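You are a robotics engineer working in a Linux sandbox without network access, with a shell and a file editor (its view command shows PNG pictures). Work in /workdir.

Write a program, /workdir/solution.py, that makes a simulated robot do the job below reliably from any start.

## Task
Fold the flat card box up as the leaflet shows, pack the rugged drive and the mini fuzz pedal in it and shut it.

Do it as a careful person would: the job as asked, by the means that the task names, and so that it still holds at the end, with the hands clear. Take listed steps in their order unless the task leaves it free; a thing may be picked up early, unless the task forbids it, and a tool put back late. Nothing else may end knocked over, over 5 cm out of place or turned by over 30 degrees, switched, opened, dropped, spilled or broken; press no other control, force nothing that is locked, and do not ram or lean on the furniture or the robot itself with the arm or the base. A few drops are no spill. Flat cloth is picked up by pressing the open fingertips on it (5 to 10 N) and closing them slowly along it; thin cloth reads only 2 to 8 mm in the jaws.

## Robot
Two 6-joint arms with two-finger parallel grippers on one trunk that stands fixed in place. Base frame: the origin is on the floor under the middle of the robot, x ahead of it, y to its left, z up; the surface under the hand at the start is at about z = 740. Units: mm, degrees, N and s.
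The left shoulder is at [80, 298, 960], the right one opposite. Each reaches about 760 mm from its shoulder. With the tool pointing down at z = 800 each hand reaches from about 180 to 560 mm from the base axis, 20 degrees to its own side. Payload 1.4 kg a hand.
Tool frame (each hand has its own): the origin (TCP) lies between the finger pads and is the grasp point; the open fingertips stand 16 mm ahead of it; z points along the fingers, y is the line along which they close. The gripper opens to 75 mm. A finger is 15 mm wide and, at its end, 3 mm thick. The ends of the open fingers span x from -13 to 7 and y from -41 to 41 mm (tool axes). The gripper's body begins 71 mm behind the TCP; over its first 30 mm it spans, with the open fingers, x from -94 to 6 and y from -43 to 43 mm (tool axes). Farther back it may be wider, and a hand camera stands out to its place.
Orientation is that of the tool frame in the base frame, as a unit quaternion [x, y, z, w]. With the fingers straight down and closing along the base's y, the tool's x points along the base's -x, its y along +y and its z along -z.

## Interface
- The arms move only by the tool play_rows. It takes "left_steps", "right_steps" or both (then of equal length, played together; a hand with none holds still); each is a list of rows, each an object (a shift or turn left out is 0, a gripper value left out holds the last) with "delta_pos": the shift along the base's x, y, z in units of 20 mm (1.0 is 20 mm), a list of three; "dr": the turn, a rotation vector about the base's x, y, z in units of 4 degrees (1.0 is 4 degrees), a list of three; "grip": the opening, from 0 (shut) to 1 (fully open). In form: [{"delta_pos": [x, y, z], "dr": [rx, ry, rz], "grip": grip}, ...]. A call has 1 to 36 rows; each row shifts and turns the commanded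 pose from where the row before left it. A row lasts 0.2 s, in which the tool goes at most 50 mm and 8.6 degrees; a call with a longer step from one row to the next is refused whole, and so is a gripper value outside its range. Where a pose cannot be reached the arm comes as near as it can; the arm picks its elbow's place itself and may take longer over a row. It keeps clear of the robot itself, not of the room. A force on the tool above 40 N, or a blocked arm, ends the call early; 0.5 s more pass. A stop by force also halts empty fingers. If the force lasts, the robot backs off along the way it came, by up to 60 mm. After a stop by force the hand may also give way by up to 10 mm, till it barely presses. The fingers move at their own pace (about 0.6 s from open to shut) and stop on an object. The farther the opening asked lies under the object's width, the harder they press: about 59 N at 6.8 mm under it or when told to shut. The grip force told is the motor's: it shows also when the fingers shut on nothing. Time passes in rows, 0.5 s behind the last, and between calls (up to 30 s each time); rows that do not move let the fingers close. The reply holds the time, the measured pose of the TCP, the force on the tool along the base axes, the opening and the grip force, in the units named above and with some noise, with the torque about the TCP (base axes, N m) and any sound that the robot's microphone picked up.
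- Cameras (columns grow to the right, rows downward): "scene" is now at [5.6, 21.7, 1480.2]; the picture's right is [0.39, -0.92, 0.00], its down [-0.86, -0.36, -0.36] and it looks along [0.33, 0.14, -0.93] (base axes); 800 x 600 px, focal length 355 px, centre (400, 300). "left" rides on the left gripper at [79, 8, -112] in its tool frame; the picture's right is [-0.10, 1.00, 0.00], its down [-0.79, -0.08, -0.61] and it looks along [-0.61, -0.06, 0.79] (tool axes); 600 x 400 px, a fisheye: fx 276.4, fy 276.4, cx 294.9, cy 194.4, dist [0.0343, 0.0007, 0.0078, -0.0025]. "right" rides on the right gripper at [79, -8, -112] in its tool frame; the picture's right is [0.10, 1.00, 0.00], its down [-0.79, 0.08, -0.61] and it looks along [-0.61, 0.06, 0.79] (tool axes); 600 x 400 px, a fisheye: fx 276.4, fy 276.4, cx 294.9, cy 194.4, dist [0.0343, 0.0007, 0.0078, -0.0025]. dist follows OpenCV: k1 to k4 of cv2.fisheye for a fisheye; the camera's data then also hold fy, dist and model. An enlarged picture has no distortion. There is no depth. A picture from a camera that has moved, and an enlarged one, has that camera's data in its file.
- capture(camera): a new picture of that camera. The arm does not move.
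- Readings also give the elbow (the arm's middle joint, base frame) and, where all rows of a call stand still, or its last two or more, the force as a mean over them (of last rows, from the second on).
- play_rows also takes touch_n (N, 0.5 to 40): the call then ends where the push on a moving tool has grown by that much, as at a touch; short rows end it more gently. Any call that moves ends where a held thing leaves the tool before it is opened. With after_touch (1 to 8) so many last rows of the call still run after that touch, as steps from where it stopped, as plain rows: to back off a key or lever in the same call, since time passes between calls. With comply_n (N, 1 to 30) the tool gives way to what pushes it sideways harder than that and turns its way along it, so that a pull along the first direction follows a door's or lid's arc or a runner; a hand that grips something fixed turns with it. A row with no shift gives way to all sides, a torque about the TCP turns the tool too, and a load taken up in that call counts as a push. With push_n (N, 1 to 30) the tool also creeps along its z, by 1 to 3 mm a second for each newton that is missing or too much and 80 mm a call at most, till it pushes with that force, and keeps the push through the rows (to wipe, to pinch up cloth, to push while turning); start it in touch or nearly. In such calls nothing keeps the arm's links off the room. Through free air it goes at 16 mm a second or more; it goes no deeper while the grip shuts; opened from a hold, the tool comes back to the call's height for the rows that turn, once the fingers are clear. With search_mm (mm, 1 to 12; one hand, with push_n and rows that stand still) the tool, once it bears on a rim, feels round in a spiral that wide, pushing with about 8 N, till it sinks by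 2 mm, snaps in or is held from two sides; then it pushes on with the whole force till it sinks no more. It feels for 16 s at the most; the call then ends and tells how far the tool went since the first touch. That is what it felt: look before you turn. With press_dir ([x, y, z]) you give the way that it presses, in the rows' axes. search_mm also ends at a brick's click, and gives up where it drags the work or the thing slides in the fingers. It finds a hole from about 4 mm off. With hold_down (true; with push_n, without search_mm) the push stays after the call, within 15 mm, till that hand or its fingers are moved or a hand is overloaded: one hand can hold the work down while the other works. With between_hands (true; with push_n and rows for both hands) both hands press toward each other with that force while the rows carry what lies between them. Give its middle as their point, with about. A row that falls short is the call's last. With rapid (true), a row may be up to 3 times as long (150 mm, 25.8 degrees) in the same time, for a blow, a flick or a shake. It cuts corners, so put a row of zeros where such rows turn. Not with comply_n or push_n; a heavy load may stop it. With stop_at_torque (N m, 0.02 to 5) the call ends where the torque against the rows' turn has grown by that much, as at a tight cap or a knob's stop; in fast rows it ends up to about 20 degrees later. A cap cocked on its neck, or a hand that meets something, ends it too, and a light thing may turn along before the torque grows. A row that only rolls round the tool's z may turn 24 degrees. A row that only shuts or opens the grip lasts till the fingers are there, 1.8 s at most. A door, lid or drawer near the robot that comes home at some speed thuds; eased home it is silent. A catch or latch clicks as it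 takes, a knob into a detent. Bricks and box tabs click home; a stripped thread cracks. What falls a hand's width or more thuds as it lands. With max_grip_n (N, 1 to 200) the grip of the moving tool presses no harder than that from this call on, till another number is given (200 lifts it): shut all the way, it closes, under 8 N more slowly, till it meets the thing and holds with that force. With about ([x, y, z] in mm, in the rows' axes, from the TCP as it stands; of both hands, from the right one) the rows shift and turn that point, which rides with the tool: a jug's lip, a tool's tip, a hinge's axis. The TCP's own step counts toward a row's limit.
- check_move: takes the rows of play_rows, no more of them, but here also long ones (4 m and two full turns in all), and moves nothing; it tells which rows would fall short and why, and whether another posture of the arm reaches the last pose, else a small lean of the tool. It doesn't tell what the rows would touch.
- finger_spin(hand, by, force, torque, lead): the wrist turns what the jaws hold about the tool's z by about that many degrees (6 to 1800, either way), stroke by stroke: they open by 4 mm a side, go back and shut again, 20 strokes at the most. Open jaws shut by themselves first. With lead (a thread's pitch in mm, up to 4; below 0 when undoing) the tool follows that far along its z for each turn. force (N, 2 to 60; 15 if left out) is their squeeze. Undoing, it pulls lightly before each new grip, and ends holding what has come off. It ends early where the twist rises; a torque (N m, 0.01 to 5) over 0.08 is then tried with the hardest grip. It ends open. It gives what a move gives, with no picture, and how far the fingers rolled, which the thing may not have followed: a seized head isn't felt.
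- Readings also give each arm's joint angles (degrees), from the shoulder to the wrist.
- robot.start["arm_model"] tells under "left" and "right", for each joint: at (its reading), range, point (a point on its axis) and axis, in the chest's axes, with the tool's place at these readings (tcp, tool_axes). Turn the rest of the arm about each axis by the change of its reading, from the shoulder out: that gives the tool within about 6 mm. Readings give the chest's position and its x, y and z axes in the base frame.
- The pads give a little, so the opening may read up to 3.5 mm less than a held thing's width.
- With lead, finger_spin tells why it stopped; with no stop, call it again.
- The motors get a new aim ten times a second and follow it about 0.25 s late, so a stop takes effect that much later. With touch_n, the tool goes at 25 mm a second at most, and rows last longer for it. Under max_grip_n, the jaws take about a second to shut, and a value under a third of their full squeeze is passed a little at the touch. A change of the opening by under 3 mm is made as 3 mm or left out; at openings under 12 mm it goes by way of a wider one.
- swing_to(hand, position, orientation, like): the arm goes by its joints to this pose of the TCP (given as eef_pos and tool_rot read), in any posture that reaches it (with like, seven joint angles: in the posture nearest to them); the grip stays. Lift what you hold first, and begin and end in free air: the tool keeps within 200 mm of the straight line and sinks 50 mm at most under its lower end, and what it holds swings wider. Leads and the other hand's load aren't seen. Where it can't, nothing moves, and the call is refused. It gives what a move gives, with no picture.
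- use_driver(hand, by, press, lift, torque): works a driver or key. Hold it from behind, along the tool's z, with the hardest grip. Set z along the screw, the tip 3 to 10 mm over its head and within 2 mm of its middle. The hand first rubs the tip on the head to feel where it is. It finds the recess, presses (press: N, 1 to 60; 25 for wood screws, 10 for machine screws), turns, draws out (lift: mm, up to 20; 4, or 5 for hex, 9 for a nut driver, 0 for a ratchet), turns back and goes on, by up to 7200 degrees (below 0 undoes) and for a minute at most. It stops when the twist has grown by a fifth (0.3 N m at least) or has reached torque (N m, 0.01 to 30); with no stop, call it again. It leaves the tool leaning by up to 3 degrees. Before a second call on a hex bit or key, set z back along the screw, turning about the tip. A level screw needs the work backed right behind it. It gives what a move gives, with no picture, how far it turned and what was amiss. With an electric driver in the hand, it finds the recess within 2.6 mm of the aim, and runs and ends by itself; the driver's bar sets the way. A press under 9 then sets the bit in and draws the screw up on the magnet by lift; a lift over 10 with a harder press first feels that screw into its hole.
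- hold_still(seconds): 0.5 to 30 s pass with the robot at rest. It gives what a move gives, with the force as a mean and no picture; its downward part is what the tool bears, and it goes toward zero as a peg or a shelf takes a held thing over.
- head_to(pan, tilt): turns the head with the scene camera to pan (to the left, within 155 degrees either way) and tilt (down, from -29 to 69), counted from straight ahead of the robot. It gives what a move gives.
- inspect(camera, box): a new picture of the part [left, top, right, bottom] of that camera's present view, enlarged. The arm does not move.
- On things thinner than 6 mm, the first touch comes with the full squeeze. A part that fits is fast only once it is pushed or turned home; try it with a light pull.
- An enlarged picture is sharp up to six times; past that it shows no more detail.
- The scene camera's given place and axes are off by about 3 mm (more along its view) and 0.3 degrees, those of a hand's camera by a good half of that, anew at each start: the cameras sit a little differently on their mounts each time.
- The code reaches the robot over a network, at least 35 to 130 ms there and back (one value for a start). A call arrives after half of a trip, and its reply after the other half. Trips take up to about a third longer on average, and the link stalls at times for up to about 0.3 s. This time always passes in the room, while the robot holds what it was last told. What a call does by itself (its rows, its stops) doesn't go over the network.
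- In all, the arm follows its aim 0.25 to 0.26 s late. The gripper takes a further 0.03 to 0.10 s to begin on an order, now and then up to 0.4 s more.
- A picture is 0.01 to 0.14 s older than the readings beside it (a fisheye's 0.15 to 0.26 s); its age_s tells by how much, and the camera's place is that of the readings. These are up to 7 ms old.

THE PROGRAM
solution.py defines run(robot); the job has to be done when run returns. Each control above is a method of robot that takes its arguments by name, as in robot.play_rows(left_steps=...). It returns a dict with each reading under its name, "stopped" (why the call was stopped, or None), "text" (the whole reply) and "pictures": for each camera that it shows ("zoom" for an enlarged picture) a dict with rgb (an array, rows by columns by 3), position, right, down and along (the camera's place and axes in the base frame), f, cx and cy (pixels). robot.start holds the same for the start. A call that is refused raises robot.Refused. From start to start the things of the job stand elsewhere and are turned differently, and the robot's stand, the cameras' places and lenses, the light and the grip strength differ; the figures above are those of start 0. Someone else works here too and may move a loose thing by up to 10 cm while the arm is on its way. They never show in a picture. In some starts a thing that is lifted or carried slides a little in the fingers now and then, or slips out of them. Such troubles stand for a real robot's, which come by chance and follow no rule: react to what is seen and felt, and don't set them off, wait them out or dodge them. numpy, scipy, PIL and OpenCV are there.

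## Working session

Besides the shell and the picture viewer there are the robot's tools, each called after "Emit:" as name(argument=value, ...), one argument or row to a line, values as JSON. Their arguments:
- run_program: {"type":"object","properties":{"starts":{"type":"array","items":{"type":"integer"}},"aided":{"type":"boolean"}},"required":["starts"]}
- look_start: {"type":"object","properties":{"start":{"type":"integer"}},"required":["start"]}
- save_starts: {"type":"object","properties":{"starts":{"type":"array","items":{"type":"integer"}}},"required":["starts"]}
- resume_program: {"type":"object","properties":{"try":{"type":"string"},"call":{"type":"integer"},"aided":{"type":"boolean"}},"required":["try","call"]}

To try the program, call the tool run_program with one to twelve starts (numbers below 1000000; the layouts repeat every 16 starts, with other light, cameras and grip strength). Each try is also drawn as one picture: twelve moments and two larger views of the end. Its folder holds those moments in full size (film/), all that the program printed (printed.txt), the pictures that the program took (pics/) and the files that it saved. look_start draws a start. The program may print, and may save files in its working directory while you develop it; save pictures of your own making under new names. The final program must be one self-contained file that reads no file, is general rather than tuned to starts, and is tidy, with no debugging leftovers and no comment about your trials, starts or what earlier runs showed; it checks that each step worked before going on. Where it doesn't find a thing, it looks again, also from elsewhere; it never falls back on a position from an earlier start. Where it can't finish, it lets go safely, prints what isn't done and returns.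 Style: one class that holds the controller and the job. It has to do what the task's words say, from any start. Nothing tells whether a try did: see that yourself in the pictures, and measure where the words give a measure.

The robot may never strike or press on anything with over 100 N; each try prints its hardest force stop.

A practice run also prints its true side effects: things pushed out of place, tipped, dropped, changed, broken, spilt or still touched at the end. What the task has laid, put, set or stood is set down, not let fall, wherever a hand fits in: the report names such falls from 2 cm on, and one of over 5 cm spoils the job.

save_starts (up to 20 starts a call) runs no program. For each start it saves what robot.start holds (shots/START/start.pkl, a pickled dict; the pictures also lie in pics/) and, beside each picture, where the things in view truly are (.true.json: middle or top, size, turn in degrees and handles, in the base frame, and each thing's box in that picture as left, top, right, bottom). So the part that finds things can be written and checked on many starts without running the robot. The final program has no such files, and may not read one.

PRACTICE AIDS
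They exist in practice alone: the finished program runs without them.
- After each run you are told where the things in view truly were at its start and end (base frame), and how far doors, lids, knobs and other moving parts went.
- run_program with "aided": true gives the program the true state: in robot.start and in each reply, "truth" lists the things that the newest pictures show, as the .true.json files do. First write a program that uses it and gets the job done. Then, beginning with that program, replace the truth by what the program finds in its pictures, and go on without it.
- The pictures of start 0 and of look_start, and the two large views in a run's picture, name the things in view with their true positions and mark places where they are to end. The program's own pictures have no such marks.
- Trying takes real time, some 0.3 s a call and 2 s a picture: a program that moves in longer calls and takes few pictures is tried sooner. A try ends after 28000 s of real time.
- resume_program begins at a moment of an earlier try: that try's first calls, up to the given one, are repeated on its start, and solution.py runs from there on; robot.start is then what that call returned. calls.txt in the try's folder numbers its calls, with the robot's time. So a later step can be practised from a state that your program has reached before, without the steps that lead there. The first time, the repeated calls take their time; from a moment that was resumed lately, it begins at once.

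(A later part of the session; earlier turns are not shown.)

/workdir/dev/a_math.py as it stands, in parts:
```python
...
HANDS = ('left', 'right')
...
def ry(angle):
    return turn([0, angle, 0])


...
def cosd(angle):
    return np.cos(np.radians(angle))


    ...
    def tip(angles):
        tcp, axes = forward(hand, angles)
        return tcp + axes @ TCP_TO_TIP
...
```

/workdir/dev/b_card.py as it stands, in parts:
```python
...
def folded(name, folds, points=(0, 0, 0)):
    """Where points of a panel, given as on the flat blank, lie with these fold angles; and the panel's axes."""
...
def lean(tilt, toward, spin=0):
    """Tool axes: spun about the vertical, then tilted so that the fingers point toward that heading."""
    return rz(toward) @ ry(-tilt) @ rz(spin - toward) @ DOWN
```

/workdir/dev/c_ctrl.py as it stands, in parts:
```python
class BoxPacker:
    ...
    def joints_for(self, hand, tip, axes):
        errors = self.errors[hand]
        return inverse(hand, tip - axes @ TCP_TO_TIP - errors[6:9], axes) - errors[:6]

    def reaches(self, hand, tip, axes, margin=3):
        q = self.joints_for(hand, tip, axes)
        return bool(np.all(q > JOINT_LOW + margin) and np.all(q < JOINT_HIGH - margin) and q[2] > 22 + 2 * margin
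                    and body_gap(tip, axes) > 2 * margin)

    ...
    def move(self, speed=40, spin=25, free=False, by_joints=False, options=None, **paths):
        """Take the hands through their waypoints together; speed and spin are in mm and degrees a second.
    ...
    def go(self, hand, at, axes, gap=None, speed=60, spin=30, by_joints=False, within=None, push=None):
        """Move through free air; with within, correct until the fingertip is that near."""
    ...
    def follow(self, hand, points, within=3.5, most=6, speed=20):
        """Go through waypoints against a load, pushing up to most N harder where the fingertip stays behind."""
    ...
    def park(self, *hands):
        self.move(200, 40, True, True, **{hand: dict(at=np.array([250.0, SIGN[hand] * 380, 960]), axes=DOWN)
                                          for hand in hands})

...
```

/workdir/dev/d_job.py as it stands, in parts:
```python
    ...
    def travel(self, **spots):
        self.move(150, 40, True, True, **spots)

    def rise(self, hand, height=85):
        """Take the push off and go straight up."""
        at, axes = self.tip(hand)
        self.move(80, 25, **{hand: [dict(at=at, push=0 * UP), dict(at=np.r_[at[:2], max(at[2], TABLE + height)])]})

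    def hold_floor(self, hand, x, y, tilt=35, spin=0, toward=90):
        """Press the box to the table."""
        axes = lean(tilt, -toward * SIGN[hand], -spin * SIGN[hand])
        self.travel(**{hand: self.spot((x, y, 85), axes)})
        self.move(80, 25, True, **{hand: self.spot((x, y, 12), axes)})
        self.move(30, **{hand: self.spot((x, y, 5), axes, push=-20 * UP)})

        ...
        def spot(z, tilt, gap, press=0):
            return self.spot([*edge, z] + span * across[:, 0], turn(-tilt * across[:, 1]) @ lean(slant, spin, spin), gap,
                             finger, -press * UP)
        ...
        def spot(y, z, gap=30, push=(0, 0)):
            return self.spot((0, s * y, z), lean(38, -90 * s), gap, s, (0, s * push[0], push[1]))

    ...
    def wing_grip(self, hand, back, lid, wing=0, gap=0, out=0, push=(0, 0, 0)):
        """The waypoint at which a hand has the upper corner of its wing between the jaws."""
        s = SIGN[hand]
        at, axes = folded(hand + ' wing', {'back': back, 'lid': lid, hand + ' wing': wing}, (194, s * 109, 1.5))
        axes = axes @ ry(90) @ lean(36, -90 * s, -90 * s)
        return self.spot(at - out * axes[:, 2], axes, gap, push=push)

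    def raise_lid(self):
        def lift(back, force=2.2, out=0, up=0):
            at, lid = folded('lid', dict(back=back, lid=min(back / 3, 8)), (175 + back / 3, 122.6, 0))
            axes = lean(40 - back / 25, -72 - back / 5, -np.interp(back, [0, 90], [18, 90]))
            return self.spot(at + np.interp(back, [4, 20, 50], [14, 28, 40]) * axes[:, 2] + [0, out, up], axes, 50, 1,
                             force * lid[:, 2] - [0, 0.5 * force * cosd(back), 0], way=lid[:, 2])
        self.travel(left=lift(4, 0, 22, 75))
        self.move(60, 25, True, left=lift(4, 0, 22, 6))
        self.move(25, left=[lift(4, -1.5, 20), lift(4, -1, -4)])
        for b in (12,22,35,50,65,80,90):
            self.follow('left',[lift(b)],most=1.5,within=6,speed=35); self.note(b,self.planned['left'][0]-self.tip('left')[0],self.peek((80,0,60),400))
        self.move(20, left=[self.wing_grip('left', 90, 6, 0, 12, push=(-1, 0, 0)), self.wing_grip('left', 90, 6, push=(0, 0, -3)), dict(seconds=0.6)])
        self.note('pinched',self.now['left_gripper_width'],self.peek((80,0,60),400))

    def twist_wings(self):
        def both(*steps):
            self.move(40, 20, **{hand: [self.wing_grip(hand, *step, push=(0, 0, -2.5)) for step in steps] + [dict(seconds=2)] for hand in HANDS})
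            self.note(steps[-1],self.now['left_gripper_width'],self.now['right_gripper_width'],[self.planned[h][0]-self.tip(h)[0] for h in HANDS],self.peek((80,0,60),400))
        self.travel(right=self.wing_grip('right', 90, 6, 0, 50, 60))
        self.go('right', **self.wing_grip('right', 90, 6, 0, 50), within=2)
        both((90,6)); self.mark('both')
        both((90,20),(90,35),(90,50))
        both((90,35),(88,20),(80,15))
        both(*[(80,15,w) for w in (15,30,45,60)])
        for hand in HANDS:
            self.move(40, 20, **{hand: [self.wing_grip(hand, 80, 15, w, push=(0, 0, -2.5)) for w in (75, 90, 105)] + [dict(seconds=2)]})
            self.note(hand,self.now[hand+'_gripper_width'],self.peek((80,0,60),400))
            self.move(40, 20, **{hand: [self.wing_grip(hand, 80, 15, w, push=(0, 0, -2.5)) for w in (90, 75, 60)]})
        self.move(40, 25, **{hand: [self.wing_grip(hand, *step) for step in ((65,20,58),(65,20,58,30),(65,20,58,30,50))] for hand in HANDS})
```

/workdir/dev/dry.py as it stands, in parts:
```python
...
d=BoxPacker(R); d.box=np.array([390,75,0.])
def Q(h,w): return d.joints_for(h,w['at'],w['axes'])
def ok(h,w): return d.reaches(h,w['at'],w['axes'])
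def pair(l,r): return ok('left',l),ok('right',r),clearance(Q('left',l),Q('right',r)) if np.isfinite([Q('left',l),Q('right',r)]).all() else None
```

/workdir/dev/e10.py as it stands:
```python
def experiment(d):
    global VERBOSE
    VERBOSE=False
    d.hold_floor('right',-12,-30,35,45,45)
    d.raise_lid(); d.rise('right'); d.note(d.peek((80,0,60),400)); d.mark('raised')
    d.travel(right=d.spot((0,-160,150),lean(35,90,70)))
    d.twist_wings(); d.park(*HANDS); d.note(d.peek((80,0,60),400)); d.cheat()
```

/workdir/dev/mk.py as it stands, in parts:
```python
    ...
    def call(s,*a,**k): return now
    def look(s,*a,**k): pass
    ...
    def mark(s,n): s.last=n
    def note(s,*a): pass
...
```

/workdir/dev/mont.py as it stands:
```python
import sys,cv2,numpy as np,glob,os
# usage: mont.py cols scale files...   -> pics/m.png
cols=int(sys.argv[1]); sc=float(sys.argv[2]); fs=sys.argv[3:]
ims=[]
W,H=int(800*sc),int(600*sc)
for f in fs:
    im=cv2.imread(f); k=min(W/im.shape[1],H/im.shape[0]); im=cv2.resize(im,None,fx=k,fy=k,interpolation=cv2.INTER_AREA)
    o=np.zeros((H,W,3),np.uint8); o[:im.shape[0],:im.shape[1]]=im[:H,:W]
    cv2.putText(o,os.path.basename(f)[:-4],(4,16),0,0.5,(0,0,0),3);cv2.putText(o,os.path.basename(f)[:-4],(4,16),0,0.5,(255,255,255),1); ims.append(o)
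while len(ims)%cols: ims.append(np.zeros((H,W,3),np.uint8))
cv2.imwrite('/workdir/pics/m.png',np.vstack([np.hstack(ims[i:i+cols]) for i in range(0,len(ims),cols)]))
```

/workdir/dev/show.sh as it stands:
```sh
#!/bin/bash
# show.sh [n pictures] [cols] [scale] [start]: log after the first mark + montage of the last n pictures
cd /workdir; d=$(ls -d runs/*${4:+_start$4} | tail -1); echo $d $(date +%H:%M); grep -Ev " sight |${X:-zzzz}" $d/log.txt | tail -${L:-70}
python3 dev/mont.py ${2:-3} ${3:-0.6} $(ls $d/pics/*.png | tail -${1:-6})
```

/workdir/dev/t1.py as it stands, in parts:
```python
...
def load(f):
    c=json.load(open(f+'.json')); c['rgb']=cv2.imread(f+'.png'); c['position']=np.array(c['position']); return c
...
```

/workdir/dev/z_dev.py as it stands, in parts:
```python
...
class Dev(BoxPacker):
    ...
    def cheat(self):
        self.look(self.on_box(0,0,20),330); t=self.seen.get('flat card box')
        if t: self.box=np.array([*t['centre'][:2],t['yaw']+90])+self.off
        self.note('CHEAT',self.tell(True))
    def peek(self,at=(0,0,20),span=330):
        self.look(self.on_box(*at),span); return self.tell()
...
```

View /workdir/pics/m.png

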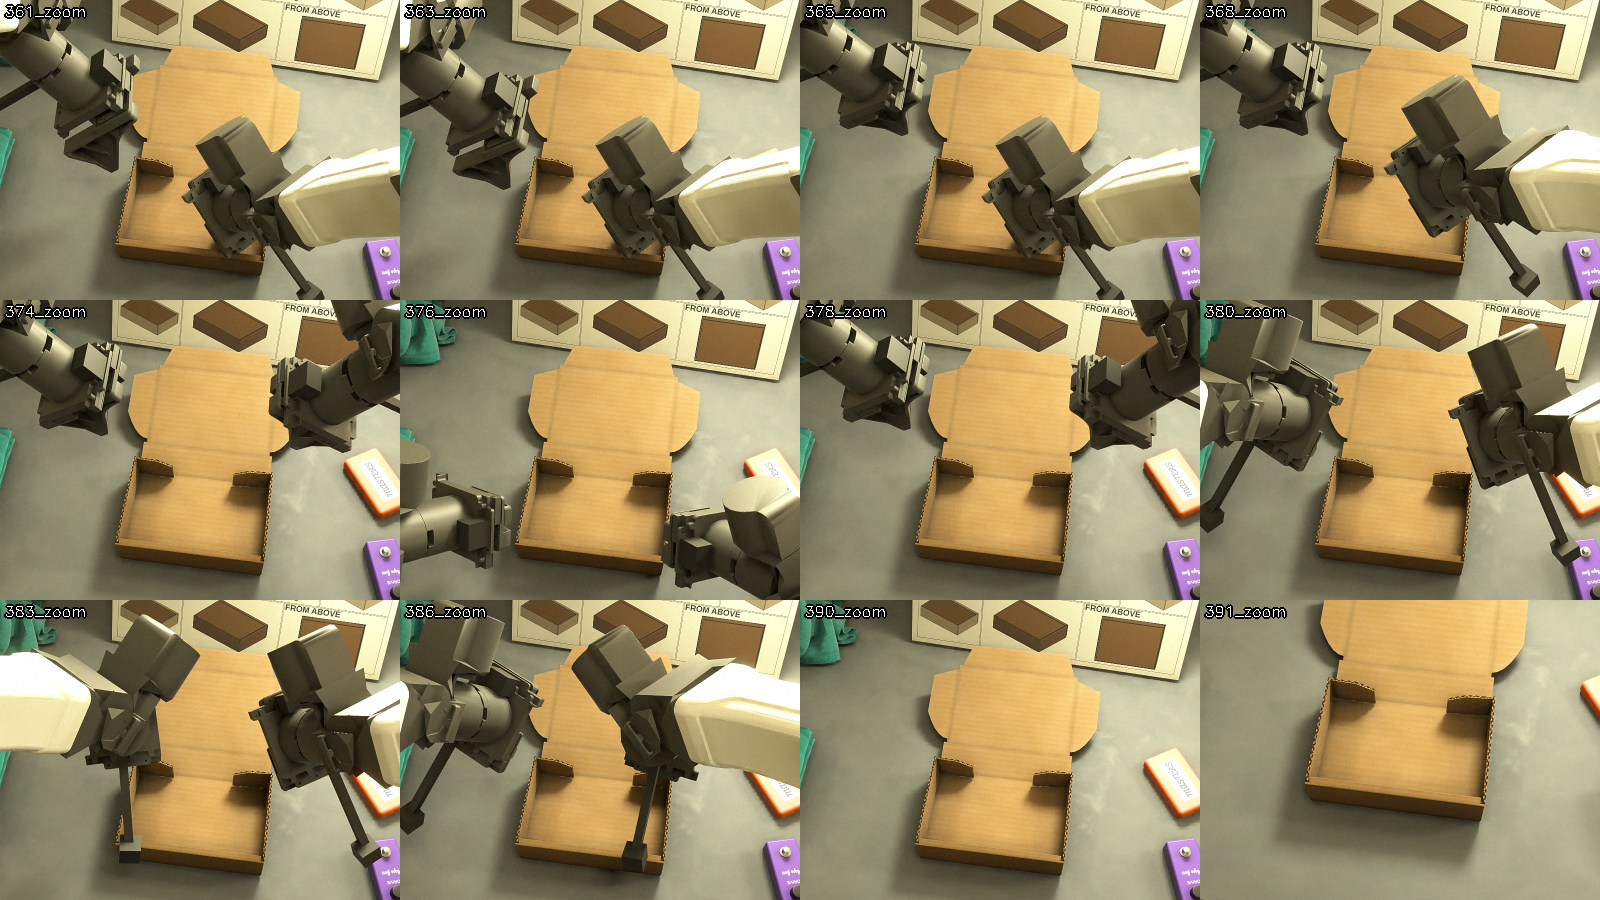

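```bash
cd /workdir && cat dev/dry.py; sed -n 1,45p dev/a_math.py; cat > /tmp/t.py <<'E'
exec(open('/workdir/dev/dry.py').read())
for bx in (385,410):
  d.box=np.array([bx,80,0.])
  for B in (9,50,90):
    at,lid=folded('lid',dict(back=B),(190,110,0))
    for tilt in (40,50,60,70):
        out=[]
        for tw in (-60,-75,-90):
            w=d.spot(at,lean(tilt,tw,-B),50,1); q=d.joints_for('left',w['at'],w['axes']); out.append((int(d.reaches('left',w['at'],w['axes'])),q.round().astype(int).tolist() if np.isfinite(q).all() else None))
        print(bx,B,tilt,out)
E
python3 /tmp/t.py
```

```text
# dry.py : helper for offline reach / clearance questions
import glob,os,numpy as np
os.chdir('/tmp')
src=''.join(open(f).read() for f in sorted(glob.glob('/workdir/dev/[a-z]_*.py')))
STATE='';VERBOSE=False
exec(src)
class R: start={h+k:v for h in HANDS for k,v in (('_eef_pos',[300,SIGN[h]*300,1000]),('_tool_rot',[0,1,0,0]))}
d=BoxPacker(R); d.box=np.array([390,75,0.])
def Q(h,w): return d.joints_for(h,w['at'],w['axes'])
def ok(h,w): return d.reaches(h,w['at'],w['axes'])
def pair(l,r): return ok('left',l),ok('right',r),clearance(Q('left',l),Q('right',r)) if np.isfinite([Q('left',l),Q('right',r)]).all() else None
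import cv2
import numpy as np
from scipy.ndimage import gaussian_filter1d, map_coordinates
from scipy.optimize import least_squares
from scipy.spatial.transform import Rotation

TABLE = 740.0
CARD = 3.0
HANDS = ('left', 'right')
SIGN = {'left': 1, 'right': -1}
OTHER = {'left': 'right', 'right': 'left'}
UP = np.array([0.0, 0.0, 1.0])
DOWN = np.diag([-1.0, 1.0, -1.0])
MIRROR = np.diag([1.0, -1.0, 1.0])

# The arm: six joints in degrees, the right arm being the mirror image of the left one.
JOINT_LOW = np.array([-148.0, -88, 19, -88, 2, -118])
JOINT_HIGH = np.array([173.0, 118, 175, 88, 178, 118])
STIFFNESS = np.array([80.0, 80, 80, 10, 10, 10])
BACKLASH = np.array([0.18, 0.07, 0.0, 0.14, 0.15, 0.14])
WRIST_TO_TCP = np.array([44.0, 0.0, 166.3])
TCP_TO_TIP = np.array([-3.0, 0.0, 16.0])
FLEX = np.array([0.3, 0.3, 0.15])
HAND_HULL = np.array([[89, 0, -145, 29], [-55, 0, -205, 48], [0, 50, -97, 18], [0, -50, -97, 18], [-82, 0, -105, 45],
                      [4, 0, 0, 23], [-3, 0, -56, 34], [0, 35, -99, 18],
                      [4, 0, 0, 23], [-3, 0, -56, 34], [0, -35, -99, 18]])
BODY_CORNER = np.array([146.0, 859.0])


def turn(vector):
    """Rotation matrix of a rotation vector in degrees."""
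    return cv2.Rodrigues(np.radians(np.asarray(vector, float)))[0]


def turn_of(matrix):
    return Rotation.from_matrix(matrix).as_rotvec(degrees=True)


def rx(angle):
    return turn([angle, 0, 0])


def ry(angle):
    return turn([0, angle, 0])

385 9 40 [(1, [4, 54, 78, 23, 58, 2]), (1, [2, 65, 56, 45, 52, -2]), (0, None)]
385 9 50 [(1, [1, 52, 87, 9, 49, 4]), (1, [-1, 64, 63, 37, 42, -3]), (0, None)]
385 9 60 [(1, [-2, 53, 94, -6, 40, 8]), (1, [-3, 65, 67, 29, 32, -2]), (0, None)]
385 9 70 [(1, [-4, 56, 100, -25, 32, 16]), (1, [-6, 66, 71, 19, 22, 2]), (0, None)]
385 50 40 [(1, [6, 32, 99, 23, 59, -36]), (1, [4, 40, 83, 41, 53, -40]), (1, [3, 52, 62, 63, 50, -45])]
385 50 50 [(1, [3, 30, 108, 9, 50, -34]), (1, [1, 39, 89, 34, 43, -41]), (1, [0, 54, 62, 64, 40, -50])]
385 50 60 [(1, [0, 30, 115, -7, 42, -31]), (1, [-2, 40, 94, 25, 32, -41]), (1, [-3, 57, 61, 67, 30, -56])]
385 50 70 [(1, [-2, 33, 122, -27, 34, -23]), (1, [-5, 41, 99, 15, 22, -38]), (1, [-5, 63, 55, 76, 21, -65])]
385 90 40 [(1, [8, 9, 127, 16, 60, -74]), (1, [5, 16, 115, 33, 53, -79]), (1, [4, 25, 101, 51, 50, -85])]
385 90 50 [(1, [4, 8, 135, 3, 51, -73]), (1, [1, 16, 120, 26, 43, -81]), (1, [-1, 27, 102, 52, 40, -91])]
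385 90 60 [(1, [1, 10, 142, -14, 42, -70]), (1, [-3, 18, 124, 18, 32, -82]), (1, [-4, 31, 101, 55, 30, -98])]
385 90 70 [(1, [-2, 16, 148, -36, 34, -63]), (1, [-6, 21, 128, 8, 22, -81]), (1, [-7, 38, 98, 64, 21, -111])]
410 9 40 [(1, [3, 60, 66, 29, 58, 2]), (1, [2, 75, 36, 55, 52, -2]), (0, None)]
410 9 50 [(1, [1, 57, 77, 14, 49, 4]), (1, [-1, 72, 47, 45, 42, -3]), (0, None)]
410 9 60 [(1, [-2, 57, 85, -2, 40, 8]), (1, [-3, 71, 53, 36, 32, -1]), (0, None)]
410 9 70 [(1, [-4, 59, 92, -21, 32, 16]), (1, [-5, 72, 59, 24, 22, 2]), (0, None)]
410 50 40 [(1, [6, 37, 90, 26, 59, -36]), (1, [4, 46, 73, 45, 53, -41]), (1, [3, 60, 46, 71, 50, -46])]
410 50 50 [(1, [3, 35, 100, 13, 50, -35]), (1, [1, 44, 80, 38, 43, -41]), (1, [0, 62, 47, 71, 40, -50])]
410 50 60 [(1, [0, 34, 108, -3, 42, -31]), (1, [-2, 44, 86, 29, 32, -41]), (1, [-3, 66, 45, 75, 30, -55])]
410 50 70 [(1, [-2, 36, 115, -24, 34, -23]), (1, [-5, 46, 91, 18, 22, -37]), (1, [-5, 73, 36, 85, 21, -65])]
410 90 40 [(1, [8, 14, 121, 18, 59, -75]), (1, [5, 21, 108, 35, 53, -80]), (1, [4, 30, 93, 54, 50, -85])]
410 90 50 [(1, [4, 13, 129, 4, 51, -74]), (1, [1, 21, 114, 28, 43, -81]), (1, [0, 32, 94, 54, 40, -91])]
410 90 60 [(1, [1, 15, 136, -12, 42, -70]), (1, [-3, 22, 118, 20, 32, -82]), (1, [-4, 36, 93, 58, 30, -98])]
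410 90 70 [(1, [-2, 20, 142, -34, 34, -63]), (1, [-6, 25, 122, 10, 22, -80]), (1, [-7, 42, 90, 66, 21, -109])]
```

```bash
cd /workdir && cat > /tmp/t.py <<'E'
exec(open('/workdir/dev/dry.py').read())
def flap_grip(back,lid,flap,side,y=-40,gap=0):
    at,axes=folded('flap',dict(back=back,lid=lid,flap=flap),(252,y,1.5))
    return d.spot(at,axes@ry(90)@lean(side,90,90),gap)
for bx,by in ((385,80),(410,80),(385,40)):
  d.box=np.array([bx,by,0.])
  for B,L,f in ((90,6,0),(85,0,50),(80,0,90),(75,0,105),(70,0,110)):
    l=d.wing_grip('left',B,L); out=[]
    for side in (0,20,35):
        w=flap_grip(B,L,f,side); q=Q('right',w)
        out.append((int(ok('right',w)),q.round().astype(int).tolist() if np.isfinite(q).all() else None, (pair(l,w)[2] or [0])[0]))
    print(bx,by,B,L,f,ok('left',l),out)
E
python3 /tmp/t.py
```

```text
385 80 90 6 0 True [(0, None, 0), (1, [42, 44, 52, 66, 79, -48], 51), (1, [37, 33, 75, 45, 66, -49], 82)]
385 80 85 0 50 True [(1, [55, 37, 79, 34, 126, -44], 40), (1, [50, 23, 103, 7, 107, -55], 78), (1, [45, 18, 115, -8, 90, -60], 104)]
385 80 80 0 90 True [(1, [60, 44, 108, -42, 148, -73], 83), (1, [55, 37, 125, -61, 124, -80], 116), (1, [49, 35, 133, -69, 104, -82], 132)]
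385 80 75 0 105 False [(1, [59, 55, 106, -71, 149, -90], 90), (1, [54, 49, 122, -81, 124, -90], 128), (0, [48, 46, 130, -86, 103, -90], 136)]
385 80 70 0 110 False [(1, [57, 56, 104, -70, 147, -90], 92), (1, [52, 50, 120, -80, 122, -90], 129), (0, [46, 48, 127, -85, 101, -90], 138)]
410 80 90 6 0 True [(0, None, 0), (1, [40, 52, 38, 72, 78, -50], 51), (1, [35, 38, 66, 50, 65, -51], 82)]
410 80 85 0 50 True [(1, [53, 41, 74, 34, 124, -47], 40), (1, [48, 27, 99, 8, 105, -57], 78), (1, [42, 22, 111, -7, 88, -62], 104)]
410 80 80 0 90 True [(1, [57, 46, 104, -42, 146, -75], 83), (1, [52, 39, 121, -59, 122, -81], 116), (1, [46, 37, 129, -67, 101, -83], 132)]
410 80 75 0 105 False [(1, [56, 56, 102, -68, 146, -90], 90), (1, [51, 50, 118, -78, 121, -90], 128), (1, [45, 48, 125, -83, 100, -90], 136)]
410 80 70 0 110 False [(1, [55, 58, 99, -67, 145, -90], 0), (1, [50, 52, 115, -77, 120, -90], 0), (1, [44, 50, 122, -82, 99, -90], 0)]
385 40 90 6 0 True [(0, None, 0), (1, [38, 37, 65, 61, 78, -52], 51), (1, [33, 28, 82, 45, 64, -53], 82)]
385 40 85 0 50 True [(1, [52, 30, 91, 27, 124, -48], 40), (1, [47, 17, 112, 4, 104, -58], 78), (1, [40, 13, 122, -10, 86, -63], 104)]
385 40 80 0 90 True [(1, [57, 39, 118, -49, 146, -75], 83), (1, [52, 34, 133, -66, 121, -81], 116), (1, [45, 32, 140, -74, 99, -83], 132)]
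385 40 75 0 105 True [(1, [56, 51, 116, -77, 146, -90], 90), (0, [50, 46, 130, -87, 120, -90], 128), (0, [43, 45, 137, -91, 98, -90], 136)]
385 40 70 0 110 False [(1, [54, 52, 114, -76, 144, -90], 92), (0, [49, 48, 128, -86, 119, -90], 129), (0, [42, 46, 134, -90, 97, -90], 138)]
```

```bash
cd /workdir && python3 - <<'E'
s=open('dev/d_job.py').read()
i=s.index("    def raise_lid(self):")
s=s[:i]+'''    def raise_lid(self):
        def lift(back, force=2.2, out=0, up=0):
            at, lid = folded('lid', dict(back=back, lid=min(back / 3, 8)), (185, 122.6, 0))
            axes = lean(np.interp(back, [4, 22, 35], [45, 62, 68]), -70 - back / 6, -np.interp(back, [0, 90], [12, 96]))
            return self.spot(at + np.interp(back, [22, 45], [17, 32]) * axes[:, 2] + [0, out, up], axes, 40, 1,
                             force * lid[:, 2] - [0, 0.5 * force * cosd(back), 0], way=lid[:, 2])
        self.travel(left=lift(4, 0, 24, 75))
        self.move(60, 25, True, left=lift(4, 0, 24, 6))
        self.move(25, left=[lift(4, -1.5, 22), lift(4, -1, -6)])
        for b in (12,22,35,50,65,80,90):
            self.follow('left',[lift(b)],most=1.5,within=6,speed=35); self.note(b,self.planned['left'][0]-self.tip('left')[0],self.peek((80,0,60),400))
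        self.move(20, left=[self.wing_grip('left', 90, 6, 0, 12, push=(-1.5, 0, 0)), dict(seconds=0.4), dict(gap=0), dict(seconds=0.6)])
        self.note('pinched',self.now['left_gripper_width'],self.planned['left'][0]-self.tip('left')[0],self.peek((80,0,60),400))

    def fold_flap(self):
        def grip(back, lid, flap, gap=0, out=0):
            at, axes = folded('flap', dict(back=back, lid=lid, flap=flap), (250, -30, 1.5))
            axes = axes @ ry(90) @ lean(24, 90, 90)
            return self.spot(at - out * axes[:, 2], axes, gap)

        def both(*steps):
            self.move(40, 20, left=[self.wing_grip('left', *step[:2], push=(-1.5, 0, -2)) for step in steps],
                      right=[grip(*step) for step in steps])
        self.travel(right=grip(90, 6, 0, 55, 60))
        self.go('right', **grip(90, 6, 0, 55), within=2)
        self.move(right=[grip(90, 6, 0), dict(seconds=0.6)])
        self.note('flap',self.now['right_gripper_width'],self.peek((80,0,100),400))
        both((88, 3, 25), (85, 0, 50), (82, 0, 75), (80, 0, 95))
        self.call('hold_still', seconds=4)
        self.note('flap',self.now['right_gripper_width'],[self.planned[h][0]-self.tip(h)[0] for h in HANDS],self.peek((80,0,100),400))
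        both((84, 0, 75), (88, 0, 55))
        self.move(50, right=[grip(88, 0, 55, 30), grip(88, 0, 55, 30, 50)])

    def twist_wings(self):
        def both(*steps):
            self.move(40, 20, **{hand: [self.wing_grip(hand, *step, push=(0, 0, -2)) for step in steps] + [dict(seconds=0.6)] for hand in HANDS})
            self.note(steps[-1],self.now['left_gripper_width'],self.now['right_gripper_width'],[self.planned[h][0]-self.tip(h)[0] for h in HANDS],self.peek((80,0,60),400))
        self.travel(right=self.wing_grip('right', 88, 0, 0, 50, 70))
        self.go('right', **self.wing_grip('right', 88, 0, 0, 50), within=2)
        both((88,0)); self.mark('both')
        both(*[(85,0,w) for w in (15,30,45,60)])
        for hand in HANDS:
            self.move(40, 20, **{hand: [self.wing_grip(hand, 85, 0, w, push=(0, 0, -2)) for w in (75, 90, 105)] + [dict(seconds=2)]})
            self.note(hand,self.now[hand+'_gripper_width'],self.peek((80,0,60),400))
            self.move(40, 20, **{hand: [self.wing_grip(hand, 85, 0, w, push=(0, 0, -2)) for w in (90, 75, 60)]})
        self.move(40, 25, **{hand: [self.wing_grip(hand, *step) for step in ((72,0,58),(60,0,58),(60,0,58,30),(60,0,58,30,50))] for hand in HANDS})
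'''
open('dev/d_job.py','w').write(s)
open('dev/e10.py','w').write('''def experiment(d):
    global VERBOSE
    VERBOSE=False
    d.hold_floor('right',-12,-30,35,45,45)
    d.raise_lid(); d.move(left=dict(push=np.array([-1.5,0,-3]))); d.rise('right'); d.note(d.peek((80,0,60),400)); d.mark('raised')
    d.travel(right=d.spot((-20,-80,230),lean(24,90,70)))
    d.fold_flap(); d.mark('flap')
    d.twist_wings(); d.park(*HANDS); d.note(d.peek((80,0,60),400)); d.cheat()
''')
E
python3 dev/mk.py dev/e10.py 061 tipped
```

```text
resume call 289
DRY EXC [('experiment', 904), ('twist_wings', 809), ('move', 863), ('move', 337)] RuntimeError('the right hand does not reach [505.  -6. 861.] [nan nan nan nan nan nan]')
```

Emit:
resume_program(
  try="061_start13",
  call=289,
  aided=true,
)

```text
start 13: the program ran to its end; ended at 619 s after 51 calls; force stops 0; side effects: post box right dust is still touched; post box left dust is still touched; picture: runs/063_start13/film.png
truly, at the start (base frame, mm): flat card box middle [332.0, 72.0, 741.0], turned -71.0 degrees; rugged drive middle [481.0, -154.0, 749.0], turned -56.0 degrees; flat card box inside top [333.0, 72.0, 743.0], turned -71.0 degrees; mini fuzz pedal middle [343.0, -172.0, 756.0], turned 107.0 degrees; flat card box left side middle [296.0, 179.0, 741.0], turned to 0.0 degrees (shut 90.0, open 0.0); flat card box back wall middle [415.0, 100.0, 741.0], turned to -0.0 degrees (shut 90.0, open 0.0); flat card box front wall middle [248.0, 43.0, 741.0], turned to -0.0 degrees (shut 90.0, open 0.0); flat card box left back ear middle [379.0, 207.0, 741.0], turned to 0.0 degrees (shut 90.0, open 0.0); flat card box left front ear middle [210.0, 150.0, 741.0], turned to -0.0 degrees (shut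 90.0, open 0.0); flat card box wall top middle [225.0, 35.0, 741.0], turned to -0.0 degrees (shut 90.0, open 0.0); flat card box inner wall middle [202.0, 27.0, 741.0], turned to -0.0 degrees (shut 90.0, open 0.0); flat card box right side middle [368.0, -36.0, 741.0], turned to 0.0 degrees (shut 90.0, open 0.0); flat card box lid middle [494.0, 126.0, 741.0], turned to -0.0 degrees (shut 90.0, open 0.0); flat card box right back ear middle [451.0, -7.0, 741.0], turned to 0.0 degrees (shut 90.0, open 0.0); flat card box right front ear middle [283.0, -64.0, 741.0], turned to 0.0 degrees (shut 90.0, open 0.0); flat card box left lid wing middle [464.0, 225.0, 741.0], turned to 0.0 degrees (shut 90.0, open 0.0)
truly, at the end (base frame, mm): flat card box middle [357.0, 94.0, 741.0], turned -89.0 degrees; rugged drive middle [481.0, -154.0, 749.0], turned -56.0 degrees; flat card box inside top [359.0, 94.0, 743.0], turned -89.0 degrees; mini fuzz pedal middle [343.0, -172.0, 756.0], turned 107.0 degrees; flat card box right lid wing middle [437.0, -1.0, 846.0], turned to 55.8 degrees (shut 90.0, open 0.0); flat card box left lid wing middle [434.0, 189.0, 846.0], turned to 64.7 degrees (shut 90.0, open 0.0); flat card box lid flap middle [447.0, 95.0, 917.0], turned to 43.3 degrees (shut 90.0, open 0.0); flat card box lid middle [449.0, 95.0, 842.0], turned to 16.6 degrees (shut 90.0, open 0.0); flat card box right back ear middle [420.0, 27.0, 763.0], turned to 93.4 degrees (shut 90.0, open 0.0); flat card box left back ear middle [419.0, 162.0, 763.0], turned to 92.6 degrees (shut 90.0, open 0.0); flat card box right side middle [358.0, 2.0, 763.0], turned to 88.6 degrees (shut 90.0, open 0.0); flat card box left side middle [356.0, 186.0, 763.0], turned to 88.6 degrees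 (shut 90.0, open 0.0); flat card box back wall middle [433.0, 95.0, 761.0], turned to 66.2 degrees (shut 90.0, open 0.0); flat card box right front ear middle [295.0, 29.0, 764.0], turned to 89.5 degrees (shut 90.0, open 0.0); flat card box wall top middle [294.0, 94.0, 785.0], turned to 80.1 degrees (shut 90.0, open 0.0); flat card box inner wall middle [298.0, 94.0, 765.0], turned to 98.8 degrees (shut 90.0, open 0.0)
truly, parts that move: flat card box left side turns from 90 (shut) to 0 (open) degrees: 0 at the start, 0 to 88.7 on the way, 88.6 at the end; flat card box back wall turns from 90 (shut) to 0 (open) degrees: -0 at the start, -0 to 90.6 on the way, 66.2 at the end; flat card box front wall turns from 90 (shut) to 0 (open) degrees: -0 at the start, -0 to 89.4 on the way, 89.4 at the end; flat card box left back ear turns from 90 (shut) to 0 (open) degrees: 0 at the start, 0 to 92.8 on the way, 92.6 at the end; flat card box left front ear turns from 90 (shut) to 0 (open) degrees: -0 at the start, -0 to -0 on the way, -0 at the end; flat card box wall top turns from 90 (shut) to 0 (open) degrees: -0 at the start, -0 to 80.1 on the way, 80.1 at the end; flat card box inner wall turns from 90 (shut) to 0 (open) degrees: -0 at the start, -0 to 98.8 on the way, 98.8 at the end; flat card box right side turns from 90 (shut) to 0 (open) degrees: 0 at the start, 0 to 88.7 on the way, 88.6 at the end
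EXC
```

```bash
cd /workdir && X=follow dev/show.sh 12 4 0.5
```

```text
runs/063_start13 07:01
297 12 [-0.5 -3.9 -0. ] B=15 lw=1 L=3 box=[383, 84, 741],3,t0
299 22 [-0.4 -4.   1.2] B=23 lw=3 L=7 box=[384, 84, 741],3,t0
301 35 [ -3.2 -10.2   4.2] B=31 lw=4 L=10
304 50 [ -4.3 -12.8  -1. ] B=47 lw=5 L=11 box=[386, 82, 741],2,t0
307 65 [ -3.1 -11.7  -1.5] B=63 box=[386, 82, 741],1,t0
310 80 [ -2.5 -12.7  -0.7] B=78 box=[386, 81, 741],1,t0
313 90 [ -1.6 -13.8  -0.3] B=90 L=9
315 pinched 2.0 [-5.3  1.5 -0.7] B=91 lb=93 lw=2 L=6 box=[385, 82, 741],1,t0
318 B=90 box=[385, 82, 742],2,t0
318 === MARK raised t 568.4 F [1.1, -0.1, 2.0] [0.4, -1.0, -5.6]
323 flap 2.0 lw=1 box=[386, 80, 742],3,t0
326 flap 2.0 [array([ 5.4, -0.3,  2.4]), array([0.4, 0.7, 3.1])] B=70 lw=-1 L=8 fl=96 box=[368, 79, 742],5,t0
328 === MARK flap t 590.5 F [1.8, 0.0, 2.0] [5.9, 4.4, -2.1]
332 (88, 0) 2.0 2.3 [array([ 5.5, -1.3,  1.7]), array([1.5, 1.1, 0.2])] B=74 L=13 fl=46 rw=1 box=[365, 79, 742],5,t0
332 === MARK both t 597.6 F [1.7, 1.5, 1.8] [0.4, -1.3, 0.5]
334 (85, 0, 60) 2.0 2.0 [array([ 2.3, -1.4,  0.5]), array([2.2, 2.4, 0.9])] B=71 lw=58 rw=59 box=[366, 81, 741],4,t0
336 left 3.0 B=69 lw=93 L=14 fl=42 rw=66 box=[364, 67, 744],7,t2
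339 right 2.6 B=67 lw=71 L=15 fl=40 rw=90 box=[352, 98, 747],-3,t4
340 EXC [('experiment', 904), ('twist_wings', 809), ('move', 863), ('move', 337)] RuntimeError('the right hand does not reach [505.  -6. 861.] [nan nan nan nan nan nan]')
340 === MARK end t 618.8 F [2.2, 1.6, 1.1] [6.7, 8.3, 3.2]
```

View /workdir/pics/m.png

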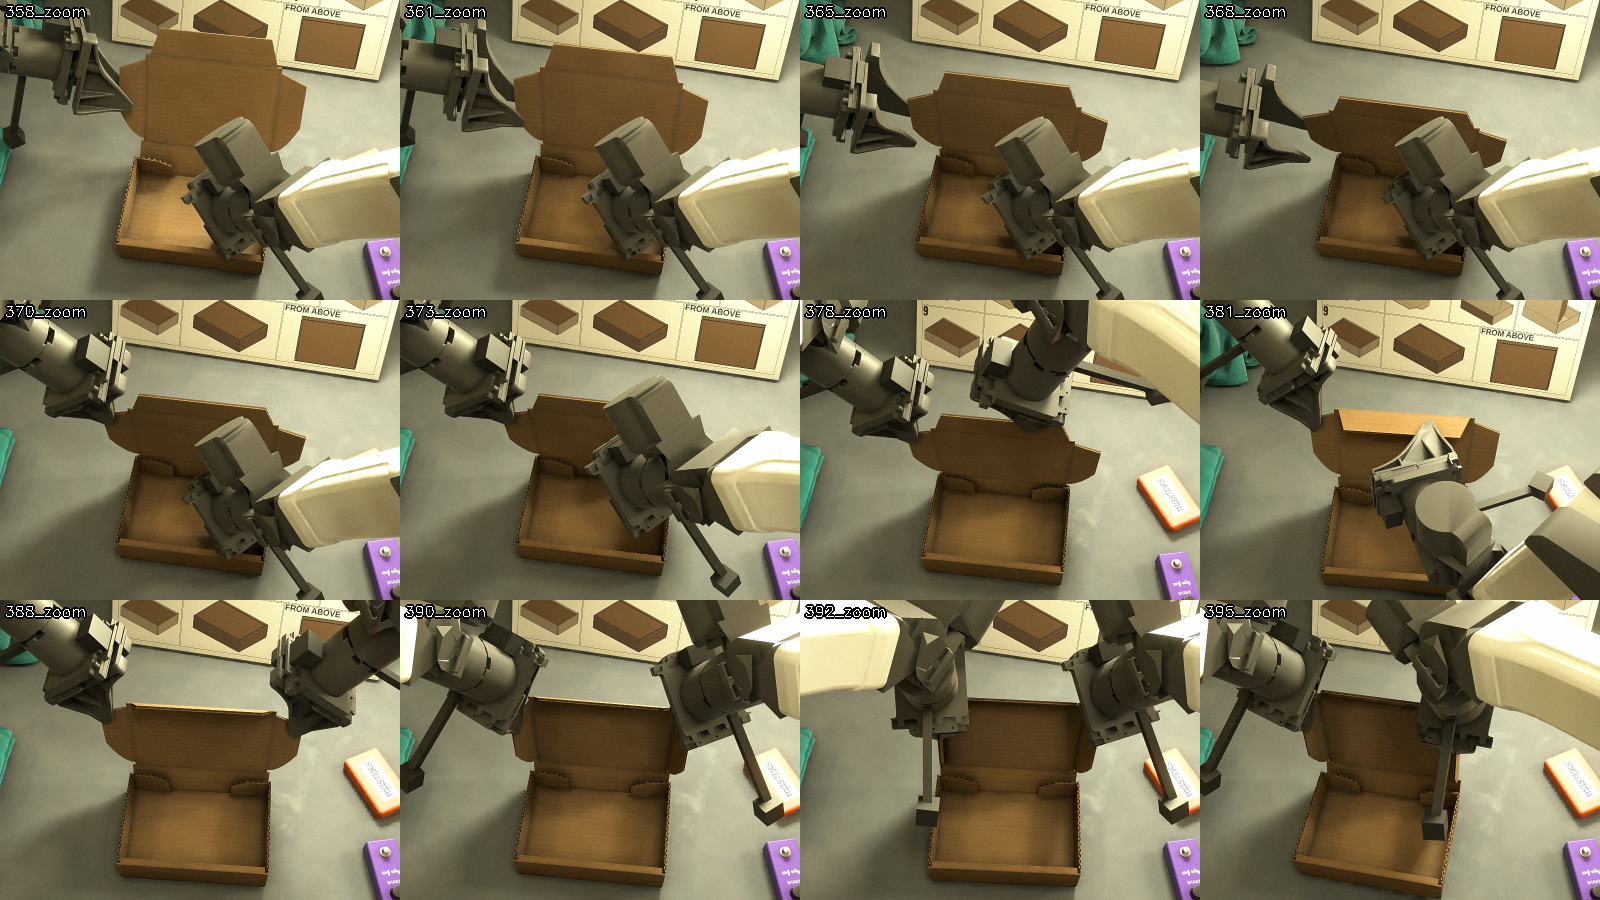

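```bash
cd /workdir
python3 - <<'E'
import json,glob
for s in range(16):
    T={}
    for f in glob.glob(f'shots/{s}/pics/*.true.json'):
        j=json.load(open(f)); j=j if isinstance(j,list) else j.get('things',j)
        for t in j: T[t['name']]=t
    print(s,[(n[:6],[int(v) for v in T[n]['centre'][:2]],int((T[n]['yaw']+180)%180-90)) for n in ('flat card box','rugged drive','mini fuzz pedal') if n in T])
print(T['rugged drive'],T['mini fuzz pedal'])
E
cat > dev/e11.py <<'E'
def experiment(d):
    global VERBOSE
    VERBOSE=False
    d.move(40, 25, **{hand: [d.wing_grip(hand, *step) for step in ((78,0,52),(78,0,52,30),(78,0,52,30,50))] for hand in HANDS})
    d.park(*HANDS); d.note(d.peek((80,0,60),400)); d.cheat(); d.mark('open')
    for n in ('rugged drive','mini fuzz pedal'):
        d.look(np.array(d.truth[n]['centre'],float),150)
E
python3 dev/mk.py dev/e11.py 063 end
```

```text
0 [('flat c', [375, 165], 61), ('rugged', [485, -73], 32), ('mini f', [333, -60], -89)]
1 [('flat c', [404, 133], 23), ('rugged', [525, -71], 32), ('mini f', [345, -71], -33)]
2 [('flat c', [430, 100], 7), ('rugged', [468, -135], 87), ('mini f', [333, -101], 29)]
3 [('flat c', [489, 223], 5), ('rugged', [552, -7], -2), ('mini f', [410, 9], 4)]
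4 [('flat c', [450, 192], -32), ('rugged', [566, -74], -75), ('mini f', [439, -42], -32)]
5 [('flat c', [464, 282], 0), ('rugged', [615, 0], 33), ('mini f', [457, 43], 1)]
6 [('flat c', [386, 166], -13), ('rugged', [507, -55], -13), ('mini f', [299, -76], 52)]
7 [('flat c', [468, 97], 19), ('rugged', [626, -120], -29), ('mini f', [380, -175], 4)]
8 [('flat c', [286, 208], 15), ('rugged', [450, 7], 21), ('mini f', [310, -26], 22)]
9 [('flat c', [394, 47], 19), ('rugged', [507, -165], 89), ('mini f', [299, -156], -47)]
10 [('flat c', [507, 239], -56), ('rugged', [594, -88], 85), ('mini f', [470, -59], 10)]
11 [('flat c', [370, 47], 14), ('rugged', [413, -160], 79), ('mini f', [298, -165], 57)]
12 [('flat c', [441, 22], 0), ('rugged', [571, -219], 63), ('mini f', [374, -228], -61)]
13 [('flat c', [332, 72], 19), ('rugged', [481, -154], 34), ('mini f', [343, -172], 17)]
14 [('flat c', [351, 148], -14), ('rugged', [499, -144], 14), ('mini f', [295, -167], 6)]
15 [('flat c', [380, 167], 17), ('rugged', [559, -45], -35), ('mini f', [368, -75], 67)]
{'name': 'rugged drive', 'centre': [559.0, -45.0, 749.0], 'size': [54.0, 96.0, 18.0], 'yaw': -125.0, 'tilt': 0, 'foot_top_z': [740.0, 758.0], 'box': [142, 190, 180, 234]} {'name': 'mini fuzz pedal', 'centre': [368.0, -75.0, 756.0], 'size': [40.0, 92.0, 33.0], 'yaw': -23.0, 'tilt': 0, 'foot_top_z': [740.0, 773.0], 'box': [72, 98, 135, 150]}
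resume call 340
```

Emit:
resume_program(
  try="063_start13",
  call=340,
  aided=true,
)

```text
start 13: the program ran to its end; ended at 626 s after 6 calls; force stops 0; side effects: none; picture: runs/064_start13/film.png
truly, at the start (base frame, mm): flat card box middle [332.0, 72.0, 741.0], turned -71.0 degrees; rugged drive middle [481.0, -154.0, 749.0], turned -56.0 degrees; flat card box inside top [333.0, 72.0, 743.0], turned -71.0 degrees; mini fuzz pedal middle [343.0, -172.0, 756.0], turned 107.0 degrees; flat card box left side middle [296.0, 179.0, 741.0], turned to 0.0 degrees (shut 90.0, open 0.0); flat card box back wall middle [415.0, 100.0, 741.0], turned to -0.0 degrees (shut 90.0, open 0.0); flat card box front wall middle [248.0, 43.0, 741.0], turned to -0.0 degrees (shut 90.0, open 0.0); flat card box left back ear middle [379.0, 207.0, 741.0], turned to 0.0 degrees (shut 90.0, open 0.0); flat card box left front ear middle [210.0, 150.0, 741.0], turned to -0.0 degrees (shut 90.0, open 0.0); flat card box wall top middle [225.0, 35.0, 741.0], turned to -0.0 degrees (shut 90.0, open 0.0); flat card box inner wall middle [202.0, 27.0, 741.0], turned to -0.0 degrees (shut 90.0, open 0.0); flat card box right side middle [368.0, -36.0, 741.0], turned to 0.0 degrees (shut 90.0, open 0.0); flat card box lid middle [494.0, 126.0, 741.0], turned to -0.0 degrees (shut 90.0, open 0.0); flat card box right back ear middle [451.0, -7.0, 741.0], turned to 0.0 degrees (shut 90.0, open 0.0); flat card box right front ear middle [283.0, -64.0, 741.0], turned to 0.0 degrees (shut 90.0, open 0.0); flat card box left lid wing middle [464.0, 225.0, 741.0], turned to 0.0 degrees (shut 90.0, open 0.0)
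truly, at the end (base frame, mm): flat card box middle [353.0, 81.0, 741.0], turned -85.0 degrees; rugged drive middle [481.0, -154.0, 749.0], turned -56.0 degrees; flat card box inside top [354.0, 81.0, 743.0], turned -85.0 degrees; mini fuzz pedal middle [343.0, -172.0, 756.0], turned 107.0 degrees; cleaner bottle cap middle [241.0, -420.0, 748.0], turned 90.0 degrees; folded teal t-shirt middle [365.0, 457.0, 771.0], turned -89.0 degrees; duster middle [386.0, -344.0, 756.0], its own corners [[372.0, -228.0, 742.0], [313.0, -317.0, 741.0], [302.0, -437.0, 741.0], [453.0, -351.0, 741.0]], 29% lying open; folded teal t-shirt middle [373.0, 462.0, 750.0], turned -91.0 degrees; flat card box left side middle [345.0, 172.0, 763.0], turned to 88.6 degrees (shut 90.0, open 0.0); flat card box left lid wing middle [471.0, 188.0, 831.0], turned to 50.4 degrees (shut 90.0, open 0.0); head cleaner bottle middle [495.0, -435.0, 780.0], turned -90.0 degrees; swab tube middle [500.0, -315.0, 780.0], turned -90.0 degrees; dust brush middle [500.0, -255.0, 776.0], turned -90.0 degrees; flat card box left back ear middle [409.0, 153.0, 763.0], turned to 92.5 degrees (shut 90.0, open 0.0); flat card box wall top middle [289.0, 75.0, 785.0], turned to 80.1 degrees (shut 90.0, open 0.0); caddy middle [364.0, -600.0, 766.0], turned -90.0 degrees
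truly, parts that move: flat card box left side turns from 90 (shut) to 0 (open) degrees: 0 at the start, 0 to 88.7 on the way, 88.6 at the end; flat card box back wall turns from 90 (shut) to 0 (open) degrees: -0 at the start, -0 to 90.6 on the way, 46.4 at the end; flat card box front wall turns from 90 (shut) to 0 (open) degrees: -0 at the start, -0 to 89.4 on the way, 89.4 at the end; flat card box left back ear turns from 90 (shut) to 0 (open) degrees: 0 at the start, 0 to 92.8 on the way, 92.5 at the end; flat card box left front ear turns from 90 (shut) to 0 (open) degrees: -0 at the start, -0 to 89.5 on the way, 89.5 at the end; flat card box wall top turns from 90 (shut) to 0 (open) degrees: -0 at the start, -0 to 80.1 on the way, 80.1 at the end; flat card box inner wall turns from 90 (shut) to 0 (open) degrees: -0 at the start, -0 to -0 on the way, -0 at the end; flat card box right side turns from 90 (shut) to 0 (open) degrees: 0 at the start, 0 to 88.7 on the way, 88.6 at the end
```

```bash
cd /workdir && X=follow dev/show.sh 4 2 0.8
```

```text
runs/064_start13 07:03
343 lb=92 lw=50 box=[353, 81, 741],5,t0
344 CHEAT lb=92 lf=90 lw=50 ls=89 T=80 box=[353, 81, 741],5,t0
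344 === MARK open t 625.3 F [6.3, 1.0, 2.0] [5.6, -1.5, 2.6]
346 === MARK end t 625.3 F [6.3, 1.0, 2.0] [5.6, -1.5, 2.6]
```

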